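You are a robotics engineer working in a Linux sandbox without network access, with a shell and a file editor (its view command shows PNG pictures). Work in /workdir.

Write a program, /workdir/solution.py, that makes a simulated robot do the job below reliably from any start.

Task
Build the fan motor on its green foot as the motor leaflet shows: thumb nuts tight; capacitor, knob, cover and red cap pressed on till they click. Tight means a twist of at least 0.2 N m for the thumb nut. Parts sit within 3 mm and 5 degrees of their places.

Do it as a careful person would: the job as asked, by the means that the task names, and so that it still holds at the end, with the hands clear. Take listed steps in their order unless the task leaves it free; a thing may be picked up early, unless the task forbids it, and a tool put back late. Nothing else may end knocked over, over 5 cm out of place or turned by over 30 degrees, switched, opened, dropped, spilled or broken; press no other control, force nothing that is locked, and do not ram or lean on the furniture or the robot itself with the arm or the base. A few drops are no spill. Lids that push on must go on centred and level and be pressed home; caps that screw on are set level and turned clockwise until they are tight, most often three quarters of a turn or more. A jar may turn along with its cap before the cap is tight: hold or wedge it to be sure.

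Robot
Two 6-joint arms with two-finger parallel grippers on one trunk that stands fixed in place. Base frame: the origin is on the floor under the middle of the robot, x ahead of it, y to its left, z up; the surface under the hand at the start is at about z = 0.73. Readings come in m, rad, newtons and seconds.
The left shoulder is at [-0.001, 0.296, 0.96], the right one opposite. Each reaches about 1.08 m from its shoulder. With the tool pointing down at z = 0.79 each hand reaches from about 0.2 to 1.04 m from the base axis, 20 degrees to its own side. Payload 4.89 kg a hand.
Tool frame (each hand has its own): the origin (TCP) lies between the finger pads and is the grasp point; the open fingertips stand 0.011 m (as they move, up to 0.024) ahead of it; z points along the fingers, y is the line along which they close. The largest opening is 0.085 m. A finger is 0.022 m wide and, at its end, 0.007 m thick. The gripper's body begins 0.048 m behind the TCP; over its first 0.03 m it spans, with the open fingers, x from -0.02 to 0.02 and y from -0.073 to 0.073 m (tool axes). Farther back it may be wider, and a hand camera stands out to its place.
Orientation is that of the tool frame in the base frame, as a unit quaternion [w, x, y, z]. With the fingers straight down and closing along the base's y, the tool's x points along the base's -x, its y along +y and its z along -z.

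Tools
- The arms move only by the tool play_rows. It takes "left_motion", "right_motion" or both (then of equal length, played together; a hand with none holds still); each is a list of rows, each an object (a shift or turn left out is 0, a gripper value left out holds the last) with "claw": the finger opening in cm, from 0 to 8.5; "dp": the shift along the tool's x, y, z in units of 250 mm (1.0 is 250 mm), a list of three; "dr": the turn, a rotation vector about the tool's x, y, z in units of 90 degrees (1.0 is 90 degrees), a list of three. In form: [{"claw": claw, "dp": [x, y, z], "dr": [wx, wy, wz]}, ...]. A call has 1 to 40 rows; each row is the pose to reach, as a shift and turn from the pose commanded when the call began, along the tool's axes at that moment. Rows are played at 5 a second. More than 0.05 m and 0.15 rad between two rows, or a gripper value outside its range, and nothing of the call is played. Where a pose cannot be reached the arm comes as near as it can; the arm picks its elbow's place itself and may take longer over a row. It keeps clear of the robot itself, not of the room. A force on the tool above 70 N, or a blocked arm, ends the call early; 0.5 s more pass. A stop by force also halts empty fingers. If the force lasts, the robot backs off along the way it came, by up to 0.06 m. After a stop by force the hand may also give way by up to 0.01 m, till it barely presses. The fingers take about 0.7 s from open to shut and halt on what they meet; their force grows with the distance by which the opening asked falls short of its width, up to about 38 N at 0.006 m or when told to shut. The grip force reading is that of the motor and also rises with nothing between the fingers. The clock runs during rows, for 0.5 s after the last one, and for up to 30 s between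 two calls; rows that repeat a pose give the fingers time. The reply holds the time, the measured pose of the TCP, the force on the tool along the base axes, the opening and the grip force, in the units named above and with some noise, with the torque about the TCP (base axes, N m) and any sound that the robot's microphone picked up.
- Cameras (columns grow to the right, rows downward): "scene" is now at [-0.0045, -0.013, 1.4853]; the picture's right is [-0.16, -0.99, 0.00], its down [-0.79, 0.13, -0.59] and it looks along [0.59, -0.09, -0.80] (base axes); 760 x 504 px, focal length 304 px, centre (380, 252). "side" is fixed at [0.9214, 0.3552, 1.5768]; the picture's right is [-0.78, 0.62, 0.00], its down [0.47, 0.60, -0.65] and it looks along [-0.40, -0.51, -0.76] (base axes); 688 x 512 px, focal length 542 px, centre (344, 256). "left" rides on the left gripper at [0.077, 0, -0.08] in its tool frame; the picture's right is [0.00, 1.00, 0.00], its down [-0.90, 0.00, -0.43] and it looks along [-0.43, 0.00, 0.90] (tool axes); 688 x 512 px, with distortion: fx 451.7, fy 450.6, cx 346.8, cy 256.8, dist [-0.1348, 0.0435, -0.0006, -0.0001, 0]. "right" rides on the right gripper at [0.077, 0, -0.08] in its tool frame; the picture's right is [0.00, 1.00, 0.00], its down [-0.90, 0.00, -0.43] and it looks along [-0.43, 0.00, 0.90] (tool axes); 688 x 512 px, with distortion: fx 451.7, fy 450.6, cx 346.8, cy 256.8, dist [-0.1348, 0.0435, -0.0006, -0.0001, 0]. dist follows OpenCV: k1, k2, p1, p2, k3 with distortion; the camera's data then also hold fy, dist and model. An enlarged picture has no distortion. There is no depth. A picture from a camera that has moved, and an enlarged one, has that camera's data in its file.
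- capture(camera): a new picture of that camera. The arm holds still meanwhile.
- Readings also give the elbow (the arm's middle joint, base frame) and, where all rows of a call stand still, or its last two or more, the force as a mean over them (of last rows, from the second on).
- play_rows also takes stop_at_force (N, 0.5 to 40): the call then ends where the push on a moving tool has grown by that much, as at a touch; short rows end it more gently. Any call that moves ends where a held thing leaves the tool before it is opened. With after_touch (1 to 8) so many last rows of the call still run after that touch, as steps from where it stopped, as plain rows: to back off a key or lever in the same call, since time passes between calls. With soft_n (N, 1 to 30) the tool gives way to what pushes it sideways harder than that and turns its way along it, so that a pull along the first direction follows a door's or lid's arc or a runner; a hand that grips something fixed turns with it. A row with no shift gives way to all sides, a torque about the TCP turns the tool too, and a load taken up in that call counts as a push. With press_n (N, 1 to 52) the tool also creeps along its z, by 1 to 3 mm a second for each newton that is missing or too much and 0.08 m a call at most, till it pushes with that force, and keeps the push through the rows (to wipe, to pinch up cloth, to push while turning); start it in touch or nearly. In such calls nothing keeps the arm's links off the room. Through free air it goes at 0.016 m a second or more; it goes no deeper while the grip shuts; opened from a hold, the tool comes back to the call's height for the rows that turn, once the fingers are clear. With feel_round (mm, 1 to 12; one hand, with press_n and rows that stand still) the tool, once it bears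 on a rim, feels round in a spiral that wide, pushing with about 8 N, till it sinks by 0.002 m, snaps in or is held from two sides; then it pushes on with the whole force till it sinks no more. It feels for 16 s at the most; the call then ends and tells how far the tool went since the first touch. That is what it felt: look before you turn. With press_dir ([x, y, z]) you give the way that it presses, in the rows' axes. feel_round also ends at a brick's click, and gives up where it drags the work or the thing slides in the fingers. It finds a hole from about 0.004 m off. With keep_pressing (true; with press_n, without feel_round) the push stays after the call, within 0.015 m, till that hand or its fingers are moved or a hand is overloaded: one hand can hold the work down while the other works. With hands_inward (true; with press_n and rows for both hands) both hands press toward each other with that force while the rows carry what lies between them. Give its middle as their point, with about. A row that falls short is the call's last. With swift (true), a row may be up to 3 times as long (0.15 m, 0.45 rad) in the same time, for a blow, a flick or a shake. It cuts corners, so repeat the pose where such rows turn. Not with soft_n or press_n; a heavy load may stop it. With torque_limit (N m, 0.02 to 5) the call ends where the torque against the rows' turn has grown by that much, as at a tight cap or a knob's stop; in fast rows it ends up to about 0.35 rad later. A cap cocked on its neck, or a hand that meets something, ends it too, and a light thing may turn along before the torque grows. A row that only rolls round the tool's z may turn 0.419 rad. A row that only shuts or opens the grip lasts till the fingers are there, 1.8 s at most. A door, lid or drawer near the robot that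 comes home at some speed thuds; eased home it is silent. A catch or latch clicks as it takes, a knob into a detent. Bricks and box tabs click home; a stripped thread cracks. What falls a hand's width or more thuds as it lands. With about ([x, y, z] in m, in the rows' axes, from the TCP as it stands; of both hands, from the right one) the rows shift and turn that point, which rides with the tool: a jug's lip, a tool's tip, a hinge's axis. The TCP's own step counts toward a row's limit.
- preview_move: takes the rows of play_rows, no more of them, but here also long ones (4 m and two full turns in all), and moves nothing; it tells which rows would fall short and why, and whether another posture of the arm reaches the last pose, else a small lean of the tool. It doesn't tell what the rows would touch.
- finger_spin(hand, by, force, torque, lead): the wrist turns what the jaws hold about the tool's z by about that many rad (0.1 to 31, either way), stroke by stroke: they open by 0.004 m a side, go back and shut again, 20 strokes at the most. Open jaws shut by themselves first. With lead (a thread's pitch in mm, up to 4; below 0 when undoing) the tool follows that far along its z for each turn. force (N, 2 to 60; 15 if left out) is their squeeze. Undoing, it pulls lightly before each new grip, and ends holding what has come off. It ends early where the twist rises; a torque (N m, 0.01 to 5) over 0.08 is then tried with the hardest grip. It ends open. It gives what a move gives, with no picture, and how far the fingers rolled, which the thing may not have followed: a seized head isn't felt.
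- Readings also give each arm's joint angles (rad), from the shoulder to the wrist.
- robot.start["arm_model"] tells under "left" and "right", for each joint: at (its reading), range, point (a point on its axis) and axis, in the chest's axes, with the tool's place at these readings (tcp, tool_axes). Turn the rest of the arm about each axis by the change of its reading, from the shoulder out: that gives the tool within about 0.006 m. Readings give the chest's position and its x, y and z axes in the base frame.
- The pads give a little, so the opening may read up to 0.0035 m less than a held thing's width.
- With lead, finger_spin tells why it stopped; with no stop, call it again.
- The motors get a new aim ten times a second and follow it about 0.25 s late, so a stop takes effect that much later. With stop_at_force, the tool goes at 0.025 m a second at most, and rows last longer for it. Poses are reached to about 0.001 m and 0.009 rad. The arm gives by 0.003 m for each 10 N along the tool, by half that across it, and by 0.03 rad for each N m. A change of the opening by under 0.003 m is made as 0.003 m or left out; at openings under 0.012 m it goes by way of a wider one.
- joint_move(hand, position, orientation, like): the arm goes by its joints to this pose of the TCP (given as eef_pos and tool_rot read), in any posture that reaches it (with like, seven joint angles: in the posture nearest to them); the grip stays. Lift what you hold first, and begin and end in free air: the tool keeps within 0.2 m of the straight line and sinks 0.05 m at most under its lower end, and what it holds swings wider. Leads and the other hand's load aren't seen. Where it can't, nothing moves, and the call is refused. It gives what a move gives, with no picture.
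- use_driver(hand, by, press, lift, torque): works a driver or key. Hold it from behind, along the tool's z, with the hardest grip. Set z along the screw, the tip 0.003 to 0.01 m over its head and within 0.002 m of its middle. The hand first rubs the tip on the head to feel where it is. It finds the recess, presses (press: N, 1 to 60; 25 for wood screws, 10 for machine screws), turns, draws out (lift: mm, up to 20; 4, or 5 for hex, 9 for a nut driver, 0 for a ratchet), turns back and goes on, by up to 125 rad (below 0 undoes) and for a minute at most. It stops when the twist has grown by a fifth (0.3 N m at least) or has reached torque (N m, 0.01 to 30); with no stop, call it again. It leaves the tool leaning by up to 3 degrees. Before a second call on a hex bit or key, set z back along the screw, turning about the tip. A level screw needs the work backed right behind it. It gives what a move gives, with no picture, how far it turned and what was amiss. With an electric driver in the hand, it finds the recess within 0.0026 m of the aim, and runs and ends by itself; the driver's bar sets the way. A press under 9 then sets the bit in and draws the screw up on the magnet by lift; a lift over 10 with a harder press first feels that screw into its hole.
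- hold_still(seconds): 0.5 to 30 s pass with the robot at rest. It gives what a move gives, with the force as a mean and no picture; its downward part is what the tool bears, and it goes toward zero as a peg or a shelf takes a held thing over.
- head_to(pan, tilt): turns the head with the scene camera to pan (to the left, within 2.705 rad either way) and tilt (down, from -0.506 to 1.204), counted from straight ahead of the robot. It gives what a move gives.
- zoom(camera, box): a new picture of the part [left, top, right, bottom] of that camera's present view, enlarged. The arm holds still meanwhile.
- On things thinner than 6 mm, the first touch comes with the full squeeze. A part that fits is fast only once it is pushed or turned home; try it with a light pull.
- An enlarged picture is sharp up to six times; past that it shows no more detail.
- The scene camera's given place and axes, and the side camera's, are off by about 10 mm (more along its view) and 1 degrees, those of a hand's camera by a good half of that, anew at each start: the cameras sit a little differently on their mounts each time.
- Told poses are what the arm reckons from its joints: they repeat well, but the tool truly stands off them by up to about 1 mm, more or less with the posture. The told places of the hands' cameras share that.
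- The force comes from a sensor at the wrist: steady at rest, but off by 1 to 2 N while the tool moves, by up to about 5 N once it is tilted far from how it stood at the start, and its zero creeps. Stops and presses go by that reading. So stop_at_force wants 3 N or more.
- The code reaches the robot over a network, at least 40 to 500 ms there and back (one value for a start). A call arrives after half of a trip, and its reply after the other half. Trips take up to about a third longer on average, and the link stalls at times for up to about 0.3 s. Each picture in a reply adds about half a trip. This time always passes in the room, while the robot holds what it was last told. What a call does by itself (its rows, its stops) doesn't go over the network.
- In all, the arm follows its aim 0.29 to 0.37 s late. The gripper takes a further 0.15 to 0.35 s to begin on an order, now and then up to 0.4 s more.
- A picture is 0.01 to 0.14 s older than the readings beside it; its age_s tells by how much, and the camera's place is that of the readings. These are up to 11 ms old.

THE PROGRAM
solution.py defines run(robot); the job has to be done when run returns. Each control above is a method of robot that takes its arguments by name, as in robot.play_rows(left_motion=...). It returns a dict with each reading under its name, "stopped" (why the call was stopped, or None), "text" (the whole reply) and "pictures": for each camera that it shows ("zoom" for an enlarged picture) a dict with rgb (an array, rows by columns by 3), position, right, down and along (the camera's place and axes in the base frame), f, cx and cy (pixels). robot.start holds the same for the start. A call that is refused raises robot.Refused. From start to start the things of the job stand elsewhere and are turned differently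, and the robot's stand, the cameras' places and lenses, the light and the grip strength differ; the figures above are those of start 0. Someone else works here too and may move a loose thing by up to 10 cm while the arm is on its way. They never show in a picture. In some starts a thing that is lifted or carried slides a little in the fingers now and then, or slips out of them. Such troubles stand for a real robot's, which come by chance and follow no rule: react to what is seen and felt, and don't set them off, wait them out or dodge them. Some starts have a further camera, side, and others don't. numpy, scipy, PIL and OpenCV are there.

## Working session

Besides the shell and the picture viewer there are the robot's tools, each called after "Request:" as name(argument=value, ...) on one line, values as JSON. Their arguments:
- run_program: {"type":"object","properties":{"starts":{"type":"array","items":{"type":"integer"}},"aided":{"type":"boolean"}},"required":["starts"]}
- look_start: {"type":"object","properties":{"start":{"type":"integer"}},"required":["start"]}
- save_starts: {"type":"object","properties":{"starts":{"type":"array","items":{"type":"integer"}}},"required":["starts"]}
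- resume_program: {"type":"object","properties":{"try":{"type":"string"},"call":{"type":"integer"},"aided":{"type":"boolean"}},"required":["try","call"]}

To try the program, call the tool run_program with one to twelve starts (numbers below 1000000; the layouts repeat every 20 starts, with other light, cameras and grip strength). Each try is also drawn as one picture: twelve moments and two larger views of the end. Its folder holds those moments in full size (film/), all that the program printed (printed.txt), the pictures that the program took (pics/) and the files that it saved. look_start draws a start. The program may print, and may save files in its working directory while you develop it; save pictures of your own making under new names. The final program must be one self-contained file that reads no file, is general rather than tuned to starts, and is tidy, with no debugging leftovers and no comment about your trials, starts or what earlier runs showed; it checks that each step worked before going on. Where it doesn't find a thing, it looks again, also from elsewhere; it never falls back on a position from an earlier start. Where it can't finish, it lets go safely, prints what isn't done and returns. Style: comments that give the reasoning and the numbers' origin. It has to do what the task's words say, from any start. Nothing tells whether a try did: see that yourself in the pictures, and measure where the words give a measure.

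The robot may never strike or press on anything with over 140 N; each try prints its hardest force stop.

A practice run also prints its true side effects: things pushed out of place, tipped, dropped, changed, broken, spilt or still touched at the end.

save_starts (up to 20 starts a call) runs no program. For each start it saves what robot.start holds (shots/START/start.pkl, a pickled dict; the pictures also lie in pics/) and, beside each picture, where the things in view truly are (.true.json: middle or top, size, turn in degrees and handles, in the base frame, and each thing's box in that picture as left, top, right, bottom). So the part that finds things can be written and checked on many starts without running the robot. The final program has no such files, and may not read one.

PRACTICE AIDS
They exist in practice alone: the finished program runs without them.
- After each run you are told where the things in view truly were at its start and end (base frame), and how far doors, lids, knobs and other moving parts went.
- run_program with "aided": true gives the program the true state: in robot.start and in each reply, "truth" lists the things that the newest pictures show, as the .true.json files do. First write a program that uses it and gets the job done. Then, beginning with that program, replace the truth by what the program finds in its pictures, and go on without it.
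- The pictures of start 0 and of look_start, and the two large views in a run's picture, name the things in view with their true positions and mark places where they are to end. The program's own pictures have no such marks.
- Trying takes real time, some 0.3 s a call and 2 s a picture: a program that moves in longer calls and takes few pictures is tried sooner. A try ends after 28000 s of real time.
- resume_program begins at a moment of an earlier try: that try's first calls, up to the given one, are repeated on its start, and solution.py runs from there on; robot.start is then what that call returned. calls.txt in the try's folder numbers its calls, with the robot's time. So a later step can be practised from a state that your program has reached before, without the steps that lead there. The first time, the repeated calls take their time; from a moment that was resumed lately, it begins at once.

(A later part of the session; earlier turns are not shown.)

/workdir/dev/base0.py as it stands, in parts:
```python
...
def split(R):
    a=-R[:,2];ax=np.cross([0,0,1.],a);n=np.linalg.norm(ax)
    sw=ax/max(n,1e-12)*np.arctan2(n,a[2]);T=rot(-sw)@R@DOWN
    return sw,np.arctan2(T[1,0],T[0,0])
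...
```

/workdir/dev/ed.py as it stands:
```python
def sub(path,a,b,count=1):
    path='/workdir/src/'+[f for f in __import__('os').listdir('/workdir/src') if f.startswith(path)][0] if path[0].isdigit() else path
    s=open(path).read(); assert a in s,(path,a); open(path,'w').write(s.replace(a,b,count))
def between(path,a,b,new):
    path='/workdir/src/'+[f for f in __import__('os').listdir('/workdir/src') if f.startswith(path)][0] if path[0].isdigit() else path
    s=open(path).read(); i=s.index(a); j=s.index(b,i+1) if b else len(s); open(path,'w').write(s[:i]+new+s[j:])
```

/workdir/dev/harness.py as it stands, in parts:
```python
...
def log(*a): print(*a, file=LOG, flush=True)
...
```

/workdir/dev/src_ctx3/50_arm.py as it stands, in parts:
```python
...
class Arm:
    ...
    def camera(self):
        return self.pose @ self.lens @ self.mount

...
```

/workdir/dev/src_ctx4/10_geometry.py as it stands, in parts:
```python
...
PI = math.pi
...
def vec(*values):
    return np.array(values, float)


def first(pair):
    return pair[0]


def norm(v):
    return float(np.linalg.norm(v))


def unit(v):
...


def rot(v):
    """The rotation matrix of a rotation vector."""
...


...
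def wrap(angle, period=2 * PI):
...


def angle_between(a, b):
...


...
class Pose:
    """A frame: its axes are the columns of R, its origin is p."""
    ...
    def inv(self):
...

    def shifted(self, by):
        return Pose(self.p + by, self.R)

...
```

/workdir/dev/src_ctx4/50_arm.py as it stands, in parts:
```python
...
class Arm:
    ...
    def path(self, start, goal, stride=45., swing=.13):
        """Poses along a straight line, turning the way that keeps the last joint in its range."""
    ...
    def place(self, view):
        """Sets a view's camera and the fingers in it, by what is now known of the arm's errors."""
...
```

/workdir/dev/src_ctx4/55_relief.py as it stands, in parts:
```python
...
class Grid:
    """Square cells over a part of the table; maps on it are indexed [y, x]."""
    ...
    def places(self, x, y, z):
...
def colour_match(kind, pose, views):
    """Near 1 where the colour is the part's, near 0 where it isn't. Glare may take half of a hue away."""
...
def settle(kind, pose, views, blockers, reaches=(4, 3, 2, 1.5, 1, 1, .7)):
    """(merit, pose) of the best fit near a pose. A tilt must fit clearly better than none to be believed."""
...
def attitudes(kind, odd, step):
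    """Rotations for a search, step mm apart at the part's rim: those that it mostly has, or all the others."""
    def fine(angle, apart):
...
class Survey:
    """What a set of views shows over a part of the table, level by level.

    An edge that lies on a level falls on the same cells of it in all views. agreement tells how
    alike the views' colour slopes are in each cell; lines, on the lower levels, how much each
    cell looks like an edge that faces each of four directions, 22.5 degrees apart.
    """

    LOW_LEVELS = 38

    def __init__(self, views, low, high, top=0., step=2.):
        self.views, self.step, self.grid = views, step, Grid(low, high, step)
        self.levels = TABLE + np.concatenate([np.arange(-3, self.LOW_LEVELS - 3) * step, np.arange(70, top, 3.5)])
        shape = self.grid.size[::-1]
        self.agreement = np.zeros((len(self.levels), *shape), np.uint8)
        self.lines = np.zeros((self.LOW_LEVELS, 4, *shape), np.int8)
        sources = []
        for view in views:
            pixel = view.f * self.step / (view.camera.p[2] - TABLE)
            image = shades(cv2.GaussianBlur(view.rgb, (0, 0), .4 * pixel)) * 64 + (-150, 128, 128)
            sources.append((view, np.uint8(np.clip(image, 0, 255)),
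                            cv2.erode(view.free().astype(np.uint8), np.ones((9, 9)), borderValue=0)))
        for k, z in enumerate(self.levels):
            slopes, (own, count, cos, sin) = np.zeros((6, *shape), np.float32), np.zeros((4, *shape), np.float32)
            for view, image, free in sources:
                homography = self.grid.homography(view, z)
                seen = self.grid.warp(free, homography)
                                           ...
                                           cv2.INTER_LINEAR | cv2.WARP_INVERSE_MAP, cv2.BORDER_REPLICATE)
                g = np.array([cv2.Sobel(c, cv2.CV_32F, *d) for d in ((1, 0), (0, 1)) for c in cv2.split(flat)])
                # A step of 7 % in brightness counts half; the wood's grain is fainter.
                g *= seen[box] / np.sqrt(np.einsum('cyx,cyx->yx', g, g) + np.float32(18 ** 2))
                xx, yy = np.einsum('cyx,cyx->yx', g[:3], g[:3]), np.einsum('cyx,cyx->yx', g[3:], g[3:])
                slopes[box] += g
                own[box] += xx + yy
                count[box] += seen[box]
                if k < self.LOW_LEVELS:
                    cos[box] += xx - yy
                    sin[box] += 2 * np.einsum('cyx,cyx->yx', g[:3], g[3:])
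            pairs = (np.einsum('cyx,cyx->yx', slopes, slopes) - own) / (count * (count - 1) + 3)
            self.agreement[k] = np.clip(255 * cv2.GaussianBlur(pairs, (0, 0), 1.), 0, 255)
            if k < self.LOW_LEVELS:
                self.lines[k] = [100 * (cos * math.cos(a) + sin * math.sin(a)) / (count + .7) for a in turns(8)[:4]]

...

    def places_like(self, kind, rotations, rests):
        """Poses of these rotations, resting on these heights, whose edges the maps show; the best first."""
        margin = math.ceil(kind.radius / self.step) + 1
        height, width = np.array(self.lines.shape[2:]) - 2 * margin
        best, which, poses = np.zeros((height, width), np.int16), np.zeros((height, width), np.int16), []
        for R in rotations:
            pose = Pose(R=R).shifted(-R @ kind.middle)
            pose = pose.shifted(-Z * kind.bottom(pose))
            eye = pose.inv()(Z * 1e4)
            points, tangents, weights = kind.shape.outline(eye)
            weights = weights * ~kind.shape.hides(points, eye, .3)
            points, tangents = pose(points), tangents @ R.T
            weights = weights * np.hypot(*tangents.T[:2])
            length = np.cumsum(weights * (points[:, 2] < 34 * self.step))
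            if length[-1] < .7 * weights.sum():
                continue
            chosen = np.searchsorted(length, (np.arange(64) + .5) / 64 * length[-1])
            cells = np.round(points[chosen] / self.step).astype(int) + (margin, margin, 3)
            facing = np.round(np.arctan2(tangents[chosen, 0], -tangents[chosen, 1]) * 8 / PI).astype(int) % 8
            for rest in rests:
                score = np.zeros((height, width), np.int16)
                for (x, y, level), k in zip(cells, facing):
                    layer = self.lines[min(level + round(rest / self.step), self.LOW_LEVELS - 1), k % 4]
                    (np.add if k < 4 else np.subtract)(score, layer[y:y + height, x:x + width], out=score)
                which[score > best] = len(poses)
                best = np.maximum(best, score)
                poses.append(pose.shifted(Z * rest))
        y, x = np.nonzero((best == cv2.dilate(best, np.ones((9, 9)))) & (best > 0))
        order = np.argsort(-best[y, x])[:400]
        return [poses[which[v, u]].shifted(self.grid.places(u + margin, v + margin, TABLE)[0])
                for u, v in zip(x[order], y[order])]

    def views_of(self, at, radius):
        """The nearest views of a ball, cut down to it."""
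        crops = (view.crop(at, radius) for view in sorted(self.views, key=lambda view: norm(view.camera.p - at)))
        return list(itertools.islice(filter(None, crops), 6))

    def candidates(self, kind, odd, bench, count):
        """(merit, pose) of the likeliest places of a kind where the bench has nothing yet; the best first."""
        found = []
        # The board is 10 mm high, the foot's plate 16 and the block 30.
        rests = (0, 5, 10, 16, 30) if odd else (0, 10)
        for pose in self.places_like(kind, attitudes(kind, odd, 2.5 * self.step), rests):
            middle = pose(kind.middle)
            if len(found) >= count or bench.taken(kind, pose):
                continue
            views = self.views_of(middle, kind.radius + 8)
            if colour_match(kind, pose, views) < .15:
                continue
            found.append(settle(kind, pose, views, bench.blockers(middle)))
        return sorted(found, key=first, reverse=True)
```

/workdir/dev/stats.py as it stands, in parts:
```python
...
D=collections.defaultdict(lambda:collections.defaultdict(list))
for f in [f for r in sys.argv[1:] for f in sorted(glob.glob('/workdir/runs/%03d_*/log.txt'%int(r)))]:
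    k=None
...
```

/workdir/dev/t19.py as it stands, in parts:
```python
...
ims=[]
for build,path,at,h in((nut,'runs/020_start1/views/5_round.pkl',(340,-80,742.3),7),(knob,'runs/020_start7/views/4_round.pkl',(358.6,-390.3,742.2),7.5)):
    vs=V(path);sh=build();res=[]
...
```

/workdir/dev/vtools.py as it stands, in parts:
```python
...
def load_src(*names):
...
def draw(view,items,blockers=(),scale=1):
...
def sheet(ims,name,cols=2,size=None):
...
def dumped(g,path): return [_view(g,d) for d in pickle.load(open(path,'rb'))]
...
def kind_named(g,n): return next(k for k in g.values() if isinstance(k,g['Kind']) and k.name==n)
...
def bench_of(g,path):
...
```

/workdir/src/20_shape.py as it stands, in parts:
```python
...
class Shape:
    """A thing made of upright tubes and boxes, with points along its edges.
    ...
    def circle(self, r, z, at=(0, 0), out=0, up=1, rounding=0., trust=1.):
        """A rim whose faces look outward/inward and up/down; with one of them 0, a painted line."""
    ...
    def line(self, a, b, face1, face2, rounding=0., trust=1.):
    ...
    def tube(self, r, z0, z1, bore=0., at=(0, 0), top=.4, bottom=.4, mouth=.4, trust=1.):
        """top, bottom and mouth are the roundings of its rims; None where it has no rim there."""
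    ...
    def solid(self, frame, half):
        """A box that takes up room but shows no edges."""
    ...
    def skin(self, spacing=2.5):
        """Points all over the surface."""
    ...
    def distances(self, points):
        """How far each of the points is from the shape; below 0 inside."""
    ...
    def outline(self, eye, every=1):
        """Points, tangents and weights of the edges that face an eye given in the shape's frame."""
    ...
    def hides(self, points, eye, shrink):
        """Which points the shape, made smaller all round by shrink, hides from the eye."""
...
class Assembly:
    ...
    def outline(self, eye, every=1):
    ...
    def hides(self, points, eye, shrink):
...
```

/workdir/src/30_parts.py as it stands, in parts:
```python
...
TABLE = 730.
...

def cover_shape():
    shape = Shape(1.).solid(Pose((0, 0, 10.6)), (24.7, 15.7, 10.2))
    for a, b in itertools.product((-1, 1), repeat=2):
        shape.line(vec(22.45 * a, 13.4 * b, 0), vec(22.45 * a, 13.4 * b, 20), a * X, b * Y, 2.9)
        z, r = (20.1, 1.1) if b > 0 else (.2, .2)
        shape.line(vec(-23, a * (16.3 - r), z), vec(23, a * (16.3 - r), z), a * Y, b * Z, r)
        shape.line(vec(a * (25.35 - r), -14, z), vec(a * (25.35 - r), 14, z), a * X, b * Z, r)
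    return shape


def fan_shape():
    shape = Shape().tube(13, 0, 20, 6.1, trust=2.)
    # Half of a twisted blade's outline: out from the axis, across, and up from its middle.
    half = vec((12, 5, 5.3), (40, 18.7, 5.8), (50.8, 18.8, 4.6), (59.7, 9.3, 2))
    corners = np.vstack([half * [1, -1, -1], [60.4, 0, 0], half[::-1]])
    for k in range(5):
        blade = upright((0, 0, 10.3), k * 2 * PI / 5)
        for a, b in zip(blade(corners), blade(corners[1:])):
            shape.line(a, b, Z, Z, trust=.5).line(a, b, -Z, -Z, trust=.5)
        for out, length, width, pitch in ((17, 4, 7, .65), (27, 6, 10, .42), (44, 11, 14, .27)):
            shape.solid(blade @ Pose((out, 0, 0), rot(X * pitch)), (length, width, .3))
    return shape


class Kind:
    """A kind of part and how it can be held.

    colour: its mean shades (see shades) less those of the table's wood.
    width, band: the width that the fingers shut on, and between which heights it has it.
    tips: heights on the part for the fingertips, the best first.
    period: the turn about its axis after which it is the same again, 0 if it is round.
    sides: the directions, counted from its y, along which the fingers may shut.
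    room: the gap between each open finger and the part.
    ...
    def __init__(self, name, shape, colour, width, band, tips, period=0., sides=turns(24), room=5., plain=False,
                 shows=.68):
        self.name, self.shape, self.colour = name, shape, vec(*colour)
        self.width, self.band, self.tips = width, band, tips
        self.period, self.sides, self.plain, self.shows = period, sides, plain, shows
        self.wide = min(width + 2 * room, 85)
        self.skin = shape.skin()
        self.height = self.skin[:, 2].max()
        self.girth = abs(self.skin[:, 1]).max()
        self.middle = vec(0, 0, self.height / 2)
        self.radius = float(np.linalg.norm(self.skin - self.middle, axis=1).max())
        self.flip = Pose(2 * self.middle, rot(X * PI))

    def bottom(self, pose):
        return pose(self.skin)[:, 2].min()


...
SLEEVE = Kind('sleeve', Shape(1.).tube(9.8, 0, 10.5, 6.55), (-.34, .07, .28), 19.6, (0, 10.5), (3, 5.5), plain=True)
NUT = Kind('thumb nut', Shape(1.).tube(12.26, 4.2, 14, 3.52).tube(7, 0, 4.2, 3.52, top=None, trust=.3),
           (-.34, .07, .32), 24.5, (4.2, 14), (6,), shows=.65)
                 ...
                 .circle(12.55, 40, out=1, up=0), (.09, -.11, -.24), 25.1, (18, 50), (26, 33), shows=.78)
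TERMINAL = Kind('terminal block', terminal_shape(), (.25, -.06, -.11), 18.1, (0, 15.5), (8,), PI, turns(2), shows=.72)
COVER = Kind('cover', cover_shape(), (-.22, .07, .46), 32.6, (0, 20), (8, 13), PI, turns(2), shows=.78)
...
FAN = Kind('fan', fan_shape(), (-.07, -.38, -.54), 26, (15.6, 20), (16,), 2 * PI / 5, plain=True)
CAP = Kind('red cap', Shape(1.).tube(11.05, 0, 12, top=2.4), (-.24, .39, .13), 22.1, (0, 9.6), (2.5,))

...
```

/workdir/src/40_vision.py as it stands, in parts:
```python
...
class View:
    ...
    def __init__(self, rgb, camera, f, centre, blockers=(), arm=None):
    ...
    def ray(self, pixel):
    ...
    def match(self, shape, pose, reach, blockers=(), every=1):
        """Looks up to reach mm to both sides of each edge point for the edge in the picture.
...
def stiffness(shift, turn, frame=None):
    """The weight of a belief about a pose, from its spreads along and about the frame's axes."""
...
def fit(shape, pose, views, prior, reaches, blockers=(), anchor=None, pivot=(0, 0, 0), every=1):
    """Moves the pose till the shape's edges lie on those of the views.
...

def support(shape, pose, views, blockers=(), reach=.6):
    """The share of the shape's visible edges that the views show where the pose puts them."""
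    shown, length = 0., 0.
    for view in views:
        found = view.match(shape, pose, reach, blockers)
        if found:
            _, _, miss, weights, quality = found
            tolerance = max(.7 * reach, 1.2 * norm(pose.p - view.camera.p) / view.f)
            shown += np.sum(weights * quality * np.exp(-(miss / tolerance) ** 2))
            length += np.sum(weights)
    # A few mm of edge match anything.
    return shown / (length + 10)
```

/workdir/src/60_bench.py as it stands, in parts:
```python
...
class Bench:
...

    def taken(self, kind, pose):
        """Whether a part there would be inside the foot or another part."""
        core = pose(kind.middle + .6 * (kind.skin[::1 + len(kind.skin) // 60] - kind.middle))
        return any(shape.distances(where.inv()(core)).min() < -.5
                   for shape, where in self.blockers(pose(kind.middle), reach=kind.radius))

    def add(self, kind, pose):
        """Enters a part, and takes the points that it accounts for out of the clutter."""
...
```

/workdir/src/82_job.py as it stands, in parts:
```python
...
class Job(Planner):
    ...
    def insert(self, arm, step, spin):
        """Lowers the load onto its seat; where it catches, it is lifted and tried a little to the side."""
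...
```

```bash
cd /workdir; cp -r src dev/src_ctx5; python - <<'E'
import sys;sys.path.insert(0,'dev')
from ed import *
# ---- parts
between('30','def cover_shape','def fan_shape','''def cover_shape():
    shape = Shape(1.).solid(Pose((0, 0, 19)), (24.7, 15.7, 1.8))
    for a in (-1, 1):
        shape.solid(Pose((0, a * 14.35, 10.6)), (24.7, 1.35, 10.2)).solid(Pose((a * 23.35, 0, 10.6)), (1.35, 15.7, 10.2))
        shape.line(vec(-22, a * 13, 0), vec(22, a * 13, 0), -a * Y, -Z)
        shape.line(vec(a * 22, -13, 0), vec(a * 22, 13, 0), -a * X, -Z)
        for b in (-1, 1):
            shape.line(vec(22.45 * a, 13.4 * b, 0), vec(22.45 * a, 13.4 * b, 20), a * X, b * Y, 2.9)
            z, r = (20.1, 1.1) if b > 0 else (.2, .2)
            shape.line(vec(-23, a * (16.3 - r), z), vec(23, a * (16.3 - r), z), a * Y, b * Z, r)
            shape.line(vec(a * (25.35 - r), -14, z), vec(a * (25.35 - r), 14, z), a * X, b * Z, r)
    return shape


def nut_shape():
    return Shape(1.).tube(12.35, 5.1, 14, 3.45).tube(7.05, 0, 5.1, 3.45, top=None, bottom=1., trust=.6)


def knob_shape():
    return Shape(1.).tube(12.2, 0, 13.1, top=.2).tube(11.8, 11, 15, top=1.8, bottom=None).circle(3.5, 0, up=-1)


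def capacitor_shape():
    shape = Shape(1.).tube(12.55, 0, 52.2, top=2., bottom=2.).circle(10.3, 52.2)
    return shape.circle(12.55, 24.2, out=1, up=0).circle(12.55, 40, out=1, up=0)


def cap_shape():
    return Shape(1.).tube(11.05, 0, 12, top=2.4).circle(6.2, 0, up=-1)


''')
between('30',"NUT = Kind(","TERMINAL = Kind",'''NUT = Kind('thumb nut', nut_shape(), (-.34, .07, .32), 24.5, (5.1, 14), (6,), shows=.65)
KNOB = Kind('knob', knob_shape(), (-.58, -.04, -.12), 24.4, (0, 13), (3, 6))
CAPACITOR = Kind('capacitor', capacitor_shape(), (.09, -.11, -.24), 25.1, (18, 50), (26, 33), shows=.78)
''')
sub('30',"Shape(1.).tube(11.05, 0, 12, top=2.4), (-.24","cap_shape(), (-.24")
sub('30',"""        self.flip = Pose(2 * self.middle, rot(X * PI))
""","""        self.flip = Pose(2 * self.middle, rot(X * PI))
        inner = np.random.default_rng(0).uniform(self.skin.min(0), self.skin.max(0), (4000, 3))
        self.core = inner[shape.distances(inner) < -.8][:80]
""")
# ---- support
between('40','def support',None,'''def tally(shape, pose, views, blockers, reach):
    """How many mm of the shape's edges the views show where the pose puts them, and how many they should."""
    shown, length = 0., 0.
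    for view in views:
        found = view.match(shape, pose, reach, blockers)
        if found:
            _, _, miss, weights, quality = found
            tolerance = max(.7 * reach, 1.2 * norm(pose.p - view.camera.p) / view.f)
            shown += np.sum(weights * quality * np.exp(-(miss / tolerance) ** 2))
            length += np.sum(weights)
    return shown, length


def support(shape, pose, views, blockers=(), reach=.6):
    """The share of the shape's visible edges that the views show; a few mm of edge would match anything."""
    shown, length = tally(shape, pose, views, blockers, reach)
    return shown / (length + 10)
''')
# ---- survey
between('55','    LOW_LEVELS = 38','        sources = []','''    def __init__(self, views, low, high, top=0., step=2.):
        """The levels lie step apart within the box from low to high, and farther apart from there up to top."""
        self.views, self.step, self.grid = views, step, Grid(low, high, step)
        self.fine = np.arange(max(low[2], TABLE) - 3 * step, high[2], step)
        self.levels = np.append(self.fine, np.arange(self.fine[-1] + 3.5, top, 3.5))
        shape = self.grid.size[::-1]
        self.agreement = np.zeros((len(self.levels), *shape), np.uint8)
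        self.lines = np.zeros((4, len(self.fine), *shape), np.int8)
''')
sub('55','k < self.LOW_LEVELS','k < len(self.fine)',2)
sub('55','self.lines[k] = ','self.lines[:, k] = ')
sub('55','on the lower levels','on the fine levels')
between('55','    def places_like','    def views_of','''    def places_like(self, kind, rotations, rests):
        """Poses whose edges the maps show, the best first: each place's best rotation and each rotation's best place.

        rests is the range of levels, counted from the lowest, on which the part's underside may lie.
        """
        margin = math.ceil(kind.radius / self.step) + 1
        height, width = np.array(self.lines.shape[2:]) - 2 * margin
        best, which, lift = np.zeros((3, height, width), np.int16)
        poses, found = [], set()
        for R in rotations:
            pose = Pose(R=R).shifted(-R @ kind.middle)
            pose = pose.shifted(-Z * kind.bottom(pose))
            eye = pose.inv()(Z * 1e4)
            points, tangents, weights = kind.shape.outline(eye)
            tangents = tangents @ R.T
            length = np.cumsum(weights * ~kind.shape.hides(points, eye, .3) * np.hypot(*tangents.T[:2]))
            chosen = np.searchsorted(length, (np.arange(64) + .5) / 64 * length[-1])
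            cells = np.round(pose(points[chosen]) / self.step).astype(int) + (margin, margin, 3)
            facing = np.round(np.arctan2(tangents[chosen, 0], -tangents[chosen, 1]) * 8 / PI).astype(int) % 8
            score = np.zeros((len(rests), height, width), np.int16)
            for (x, y, z), k in zip(cells, facing):
                layers = self.lines[k % 4, z + rests.start:z + rests.stop:rests.step, y:y + height, x:x + width]
                (np.add if k < 4 else np.subtract)(score[:len(layers)], layers, out=score[:len(layers)])
            z, y, x = np.unravel_index(score.argmax(), score.shape)
            found.add((score[z, y, x], len(poses), z, y, x))
            for z, layer in enumerate(score):
                better = layer > best
                best[better], which[better], lift[better] = layer[better], len(poses), z
            poses.append(pose)
        for y, x in np.argwhere((best == cv2.dilate(best, np.ones((9, 9)))) & (best > 0)):
            found.add((best[y, x], which[y, x], lift[y, x], y, x))
        return [poses[i].shifted(self.grid.places(x + margin, y + margin, self.fine[3] + rests[z] * self.step)[0])
                for _, i, z, y, x in sorted(found, reverse=True)[:1500]]

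''')
between('55','    def candidates',None,'''    def hints(self, kind, rotations, rests, bench, each):
        """Poses worth a fit, with their views: free on the bench, of the right colour, and each at a place at most."""
        given = []
        for pose in self.places_like(kind, rotations, rests):
            middle = pose(kind.middle)
            near = [other for other in given if norm(other(kind.middle) - middle) < .6 * kind.radius]
            if len(near) < each and not bench.taken(kind, pose, .35):
                views = self.views_of(middle, kind.radius + 8)
                given.append(pose)
                if colour_match(kind, pose, views) > .15:
                    yield pose, views

    def candidates(self, kind, odd, bench, count):
        """(merit, pose) of the likeliest places of a kind; the best first."""
        # The board is 10 mm high; in odd attitudes a part may lie on anything.
        rests = range(0, len(self.fine) - 15, 2) if odd else range(0, 6, 5)
        hints = self.hints(kind, attitudes(kind, odd, 2.5 * self.step), rests, bench, 1 + odd)
        found = [settle(kind, pose, views, bench.blockers(pose(kind.middle)))
                 for pose, views in itertools.islice(hints, count)]
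        return sorted(found, key=first, reverse=True)

    def best_fit(self, kind, bench):
        """(merit, pose) of the place and attitude that account for most edges; the fits race in two rounds."""
        blockers, poses = bench.blockers(vec(*self.grid.low, TABLE), reach=250.), []
        for odd, count in ((False, 10), (True, 50)):
            hints = self.hints(kind, attitudes(kind, odd, 2.5 * self.step), range(len(self.fine)), bench, count // 2)
            poses += [pose for pose, _ in itertools.islice(hints, count)]

        def evidence(pose):
            """Edges that should show and don't count against a pose; a quarter match by chance."""
            shown, length = tally(kind.shape, pose, self.views, blockers, .7)
            sunk = kind.bottom(pose) < TABLE - 2.5 or bench.taken(kind, pose)
            return (shown - .25 * length) * colour_match(kind, pose, self.views) - 1e3 * sunk

        poses = [fit(kind.shape, pose, self.views, stiffness(4., .25), (3, 2, 2, 1.5, 1), blockers, pivot=kind.middle,
                     every=2) for pose in poses]
        found = [settle(kind, pose, self.views, blockers, (2, 1.5, 1, .7, .5, .5))
                 for pose in sorted(poses, key=evidence, reverse=True)[:6]]
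        self.found = [(evidence(pose), merit, pose) for merit, pose in found]  # DEV
        return max(found, key=lambda fitted: evidence(fitted[1]), default=(0., None))
''')
between('60','    def taken','    def add','''    def taken(self, kind, pose, share=.15):
        """Whether more than that share of a part there would be inside the foot or another part."""
        core, inside = pose(kind.core), False
        for shape, where in self.blockers(pose(kind.middle), reach=kind.radius):
            inside = inside | (shape.distances(where.inv()(core)) < 0)
        return np.mean(inside) > share

''')
E
grep -n "dump \|^examine" runs/020_start{1,6,7,9,8,13}/log.txt | awk -F: '{print $1,$3}' | sed 's/runs\/020_//;s/\/log.txt//' | paste - - | cut -c1-190 | head -40
```

```text
start1 dump 1 survey	start1 dump 2 round
start1 examine thumb nut 4 [(0.41, '[ 616.76 -147.87  745.01]', 88), (0.29, '[ 619.41 -143.49  749.19]', 104), (0.22, '[ 612.08 -139.47  743.77]', 90), (0.2, '[ 606.68 -143.7   746.21]', 92)
start1 examine thumb nut 4 [(0.43, '[ 251.69 -283.3   732.31]', 87), (0.29, '[ 253.06 -280.15  733.43]', 0), (0.26, '[ 268.99 -282.27  749.54]', 93), (0.09, '[ 238.58 -276.82  770.5 ]', 91)]
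start1 examine thumb nut 4 [(0.29, '[530.4  184.98 766.97]', 109), (0.25, '[550.08 213.58 756.81]', 81), (0.24, '[550.44 206.26 755.27]', 82), (0.23, '[542.48 182.45 771.11]', 99)]	start1 du
start1 examine thumb nut 4 [(0.44, '[339.84 -83.52 739.67]', 62), (0.43, '[340.25 -77.87 737.74]', 0), (0.41, '[341.7  -76.12 747.56]', 148), (0.38, '[353.12 -88.71 747.13]', 91)]	start1 dum
start1 examine thumb nut 4 [(0.26, '[485.65 230.   762.87]', 104), (0.27, '[466.48 221.48 770.49]', 104), (0.26, '[477.19 226.64 770.56]', 106), (0.21, '[468.27 227.01 768.27]', 96)]	start1 
start1 examine thumb nut 4 [(0.3, '[643.49   3.67 768.54]', 96), (0.24, '[628.45  17.99 754.06]', 106), (0.22, '[645.96  -0.72 739.26]', 0), (0.2, '[627.84  16.12 758.09]', 73)]	start6 dump 
start6 dump 2 round	start6 examine thumb nut 4 []
start6 dump 3 round	start6 dump 4 round
start6 examine thumb nut 4 [(0.69, '[579.94  40.09 764.49]', 171)]	start6 dump 5 round
start6 examine thumb nut 4 [(0.58, '[579.7   40.08 764.86]', 160), (0.05, '[563.76  31.44 768.42]', 97)]	start6 dump 6 round
start6 dump 7 round	start6 examine thumb nut 4 [(0.6, '[579.58  39.9  764.79]', 164)]
start6 dump 8 round	start6 examine thumb nut 4 [(0.26, '[575.12 -60.16 755.41]', 111), (0.21, '[567.66 -66.59 744.15]', 0), (0.14, '[575.57 -64.84 746.27]', 0), (0.12, '[583.26 -65.86 743.97
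start6 dump 9 round	start6 examine thumb nut 4 [(0.36, '[645.88 178.55 738.58]', 106), (0.25, '[636.14 175.74 759.86]', 111), (0.19, '[652.37 178.55 756.89]', 77), (0.22, '[636.67 167.51 769
start6 dump 10 survey	start6 dump 11 round
start6 examine thumb nut 4 [(0.55, '[579.92  41.26 767.52]', 10)]	start6 dump 12 round
start6 examine thumb nut 4 [(0.31, '[560.35 -77.03 743.24]', 83), (0.3, '[560.62 -76.77 743.38]', 84), (0.25, '[570.11 -82.63 746.97]', 76), (0.15, '[571.61 -78.89 735.73]', 0)]	start6 dump 
start6 examine thumb nut 4 [(0.45, '[ 491.49 -501.8   746.1 ]', 83), (0.3, '[ 489.97 -496.48  740.13]', 16), (0.29, '[ 485.99 -484.21  748.07]', 74), (0.26, '[ 480.72 -500.51  771.27]', 93)]
start6 examine thumb nut 6 [(0.28, '[800.74  92.89 742.4 ]', 86), (0.29, '[788.64 101.79 768.85]', 90), (0.24, '[778.8  105.17 743.48]', 82), (0.17, '[783.73  99.91 770.09]', 101)]	start6 du
start6 examine thumb nut 4 [(0.27, '[624.08 220.43 735.64]', 82), (0.24, '[615.9  219.15 770.99]', 90), (0.14, '[633.22 221.35 737.73]', 0), (0.14, '[633.18 187.82 737.83]', 0)]	start6 dump 
start6 examine thumb nut 4 [(0.38, '[ 433.24 -493.54  747.58]', 83), (0.37, '[ 431.17 -486.01  756.  ]', 70), (0.32, '[ 438.36 -479.15  746.43]', 83), (0.3, '[ 452.82 -479.2   745.18]', 105)
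start6 dump 18 round	start6 examine thumb nut 4 [(0.54, '[580.14  40.92 767.9 ]', 10), (0.25, '[573.79  34.4  774.33]', 97), (0.13, '[569.18  24.85 752.79]', 71)]
start6 dump 19 round	start6 examine thumb nut 4 [(0.44, '[546.39 -63.45 736.51]', 111)]
start6 dump 20 round	start6 examine thumb nut 6 [(0.39, '[790.42  98.77 768.  ]', 91), (0.26, '[778.87 105.36 744.02]', 82), (0.18, '[788.78  96.91 738.53]', 25), (0.15, '[793.36 102.5  747.
start6 dump 21 round	start6 examine thumb nut 4 [(0.3, '[616.92 206.   770.07]', 104), (0.3, '[626.96 193.38 736.7 ]', 99), (0.2, '[623.2  212.65 772.89]', 95), (0.13, '[632.23 186.45 745.6 
start6 dump 22 round	start6 examine thumb nut 4 [(0.52, '[ 488.48 -502.2   743.79]', 93), (0.35, '[ 487.58 -501.09  742.22]', 21), (0.33, '[ 491.39 -486.17  747.11]', 80), (0.31, '[ 495.5  -
start6 dump 23 round	start6 examine thumb nut 4 [(0.24, '[787.93 337.86 741.91]', 106), (0.21, '[779.34 322.62 740.11]', 106), (0.25, '[765.66 310.41 769.85]', 92), (0.12, '[787.33 321.76 74
start6 dump 24 survey	start6 dump 25 round
start6 examine thumb nut 4 [(0.55, '[580.04  42.56 763.84]', 17), (0.14, '[568.33  25.16 753.3 ]', 76)]	start6 dump 26 round
start6 examine thumb nut 4 [(0.02, '[509.79 -45.47 770.57]', 82)]	start6 dump 27 round
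start6 examine thumb nut 4 [(0.32, '[503.06 103.96 744.53]', 106), (0.13, '[500.22 101.01 739.43]', 0), (0.16, '[511.09  89.11 774.21]', 81), (0.12, '[511.53  92.98 763.3 ]', 90)]	start6 dum
start6 examine thumb nut 4 [(0.09, '[541.   -61.14 769.7 ]', 86), (0.04, '[533.16 -46.86 776.35]', 84)]	start6 dump 29 round
start6 examine thumb nut 4 [(0.26, '[787.43 101.05 771.09]', 92), (0.2, '[783.37  97.7  766.12]', 88), (0.15, '[793.17 100.54 747.36]', 17), (0.12, '[778.87 104.58 739.68]', 89)]	start6 dump
start6 examine thumb nut 4 [(0.23, '[616.47 215.72 771.76]', 93), (0.22, '[622.83 216.98 773.16]', 94), (0.21, '[616.48 210.2  771.81]', 93), (0.15, '[633.26 186.31 736.65]', 11)]	start6 dum
start6 dump 32 round	start6 examine thumb nut 4 [(0.58, '[580.12  42.05 764.11]', 132), (0.14, '[564.32  23.52 761.23]', 108)]
start6 dump 33 round	start6 examine thumb nut 4 [(0.43, '[546.32 -63.71 737.13]', 112)]
start6 dump 34 round	start6 examine thumb nut 4 [(0.25, '[560.59 -78.59 744.45]', 83), (0.29, '[570.23 -84.56 748.85]', 118), (0.14, '[571.68 -78.96 736.28]', 0), (0.14, '[572.48 -63.26 756.
start6 dump 35 round	start6 examine thumb nut 4 [(0.44, '[ 491.5  -502.03  746.27]', 85), (0.3, '[ 490.63 -496.73  740.34]', 16), (0.3, '[ 486.16 -485.17  746.91]', 76), (0.29, '[ 486.96 -47
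start6 dump 36 round	start6 examine thumb nut 6 [(0.17, '[783.36  98.15 770.41]', 84), (0.15, '[793.08 100.84 747.49]', 18), (0.23, '[790.95 101.41 772.21]', 93), (0.1, '[792.49  92.24 747.3
start6 dump 37 round	start6 examine thumb nut 4 [(0.32, '[624.8  222.81 754.41]', 102), (0.31, '[616.84 207.74 769.88]', 105), (0.3, '[616.85 215.03 769.99]', 106), (0.3, '[616.13 220.17 769
```

```bash
cd /workdir; cat > dev/t20.py <<'E'
# best_fit on dumped examine rounds:  t20.py RUN.START[:dump,dump] ...
import sys,re;sys.path.insert(0,'dev')
from vtools import *
G=load_src('1','2','3','4','5','6');globals().update(G)
np.set_printoptions(precision=1,suppress=True,linewidth=200)
def aim_of(V):
    A=0;b=0
    for v in V:
        d=unit(v.ray(v.size/2));M=np.eye(3)-np.outer(d,d);A=A+M;b=b+M@v.camera.p
    return np.linalg.solve(A,b)
def rounds(run):
    d='runs/%03d_start%s'%(int(run.split('.')[0]),run.split('.')[1]);state=None;n=None
    for l in open(d+'/log.txt'):
        if l.startswith('== state'): state=l.split()[2]
        m=re.match(r'dump (\d+) round',l)
        if m: n=int(m[1])
        m=re.match(r'examine ([a-z ]+) \d',l)
        if m: yield d,n,m[1],state
if __name__=='__main__':
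  ims=[]
  for a in sys.argv[1:]:
    run,_,only=a.partition(':')
    for d,n,name,state in rounds(run):
        if only and str(n) not in only.split(','): continue
        V=dumped(G,f'{d}/views/{n}_round.pkl');k=kind_named(G,name);at=aim_of(V)
        b=bench_of(G,f'{d}/state_{state or 0}.pkl')
        b.things=[t for t in b.things if not(t.kind is k and not t.built and norm(t.middle-at)<150)]
        t=time.time();reach=k.radius+16
        sv=Survey(V,at-reach,at+reach,step=float(np.clip(k.radius/15,1,2)))
        m,P=sv.best_fit(k,b)
        if P is None: print(run,n,name,at,'none');continue
        print(run,n,name,f'{m:.2f}',P(k.middle),round(math.degrees(P.tilt)),f'low {k.bottom(P)-730:.1f} {time.time()-t:.0f}s',' '.join(f'{e:.0f}/{mm:.2f}/{math.degrees(p.tilt):.0f}' for e,mm,p in sorted(sv.found,key=first,reverse=True)[:6]),flush=True)
        if only: ims+=[draw(v,[(k.shape,P)],b.blockers(at)) for v in V[:4]]
  if ims: sheet(ims,'t',4,(400,298))
E
python dev/t20.py 20.1:5 20.7:4,15 20.6:4,11
```

```text
20.1 5 thumb nut 1.02 [340.2 -79.9 744. ] 89 low 1.6 7s 144/1.02/89 92/0.78/89 12/0.49/105 5/0.44/12 4/0.45/30 2/0.42/78
20.7 4 knob 0.90 [ 357.2 -389.7  742.1] 83 low -0.9 5s 162/0.90/83 161/0.90/83 156/0.89/84 133/0.82/80 46/0.59/39 24/0.51/0
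20.7 15 knob 0.61 [ 358.8 -390.1  740.1] 27 low -2.0 4s 62/0.61/27 58/0.61/28 52/0.60/33 47/0.58/37 46/0.59/34 41/0.56/26
20.6 4 thumb nut 0.94 [580.3  39.5 758.7] 12 low 20.4 5s 105/0.94/12 103/0.94/12 103/0.95/11 102/0.94/11 102/0.93/12 101/0.91/11
20.6 11 thumb nut 1.15 [580.6  39.2 758.3] 13 low 19.9 5s 134/1.15/13 134/1.15/13 134/1.14/13 133/1.14/14 133/1.13/13 132/1.14/13
```

View /workdir/pics/t.png

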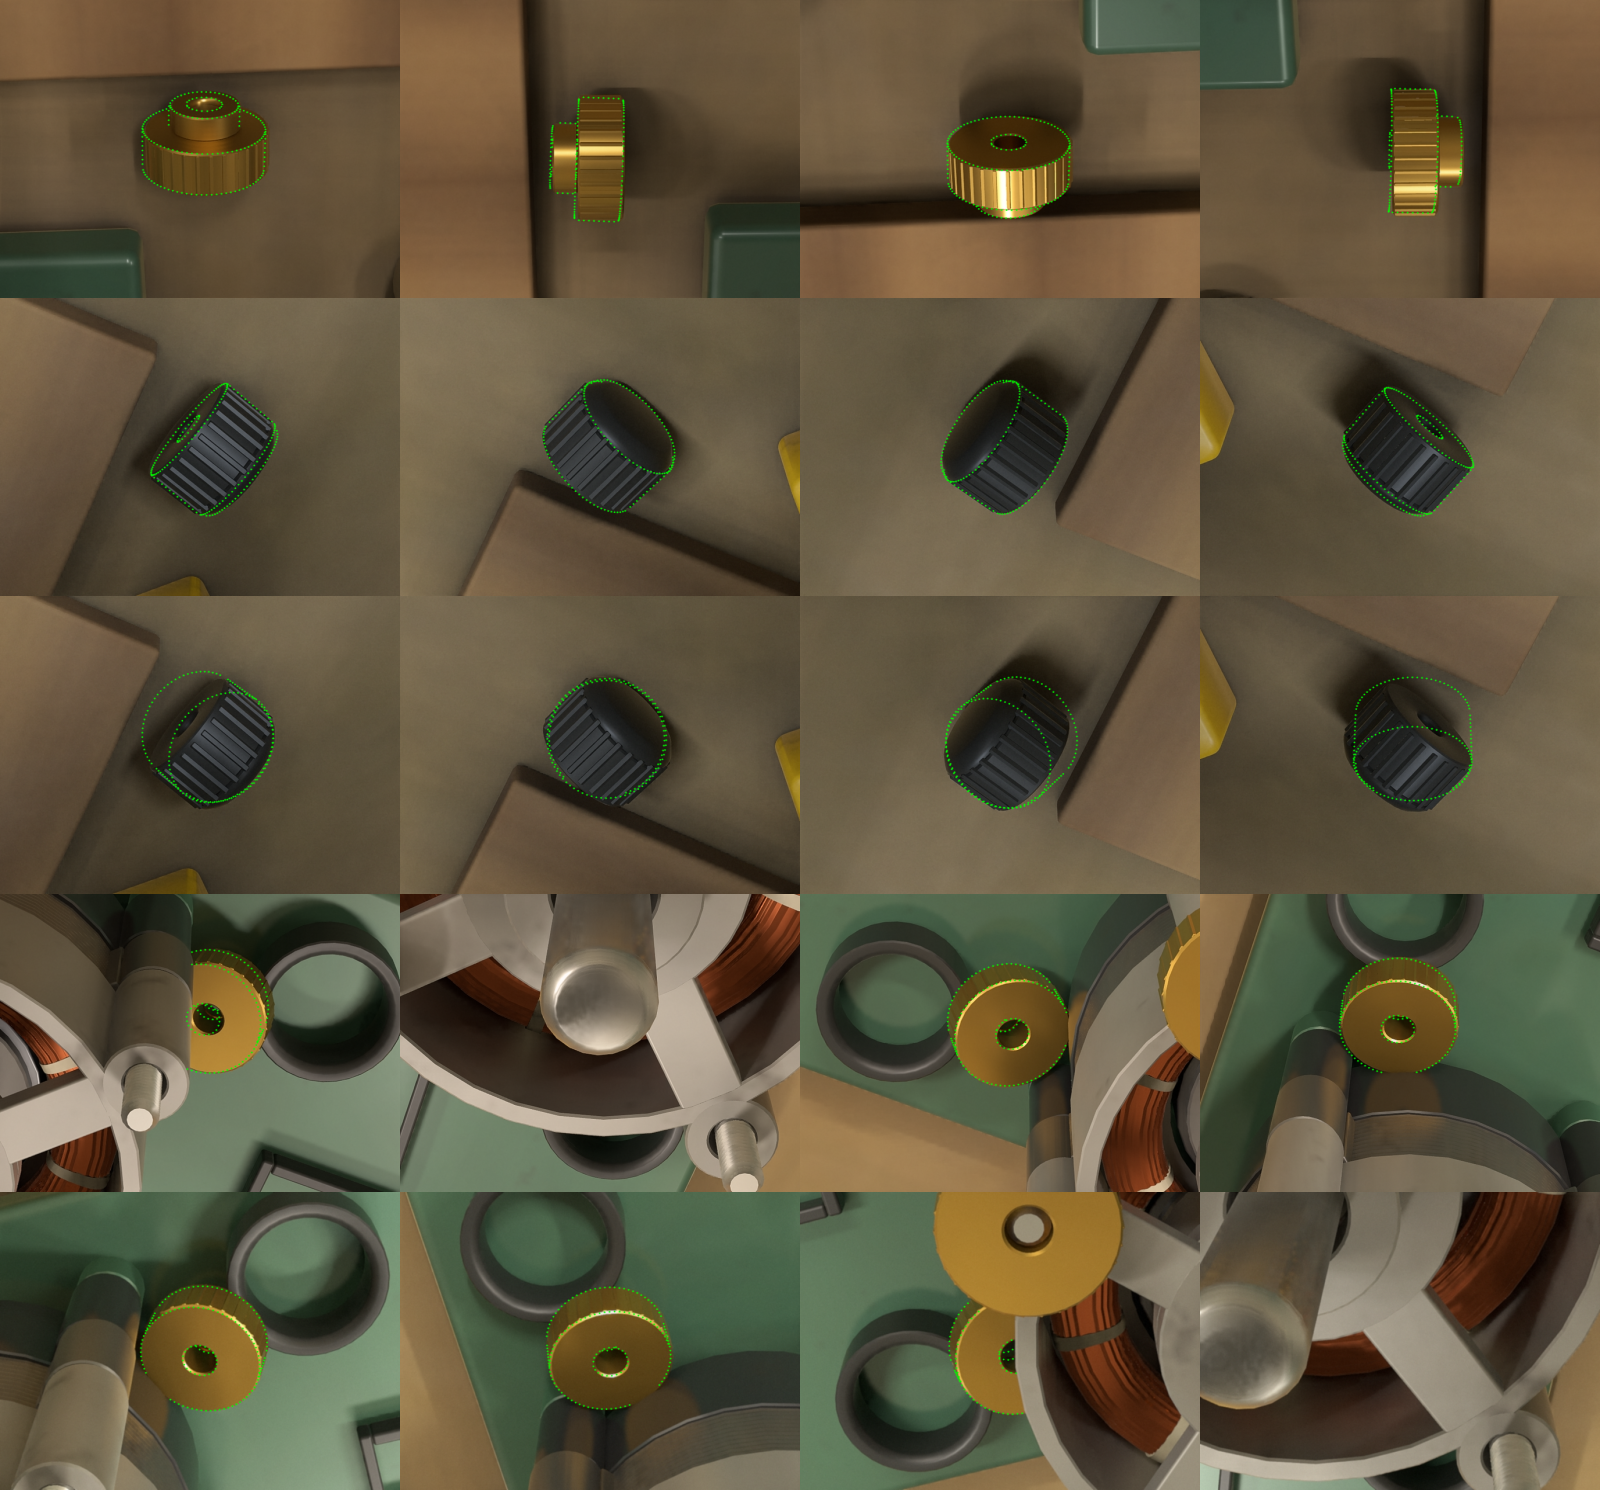

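```bash
cd /workdir; python - <<'E'
import sys;sys.path.insert(0,'dev')
from ed import *
between('55','    def hints','    def candidates','''    def hints(self, kind, rotations, rests, bench, each):
        """Poses worth a fit, with their views: free on the bench, of the right colour, and unlike each other.

        each is how many attitudes are given for one place.
        """
        given = []
        for pose in self.places_like(kind, rotations, rests):
            middle = pose(kind.middle)
            near = [other for at, other in given if norm(at - middle) < min(.6 * kind.radius, 12)]
            if len(near) < each and all(kind.turn_between(pose, other) > .4 for other in near):
                given.append((middle, pose))
                views = [] if bench.taken(kind, pose, .35) else self.views_of(middle, kind.radius + 8)
                if views and colour_match(kind, pose, views) > .15:
                    yield pose, views

''')
sub('55',"bench, count // 2)","bench, count - 8)")
sub('30',"""    def bottom(self, pose):
""","""    def turn_between(self, a, b):
        \"\"\"The angle between two poses, leaving out turns after which the part looks the same.\"\"\"
        b = b @ self.flip if self.plain and a.axis @ b.axis < 0 else b
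        return angle_between(a.axis, b.axis) + (abs(wrap((a.inv() @ b).yaw, self.period)) if self.period else 0)

    def bottom(self, pose):
""")
E
(python dev/t20.py 20.7 20.9 20.8 20.2 20.12 20.13 2>&1 | cut -c1-150 > /tmp/a.txt &  python dev/t20.py 20.1 20.6:4,5,7,11,18,25,32,15,17,22,16,19 2>&1 | cut -c1-150 > /tmp/b.txt; wait); cat /tmp/b.txt; awk '{print $1,$2,$3,$4,$5,$6,$7,$8,$9,$10}' /tmp/a.txt | paste - - | cut -c1-170
```

```text
Still running in the background as job /tmp/bash_jobs.1000/4523d87d70a5 (pid 16200).
```

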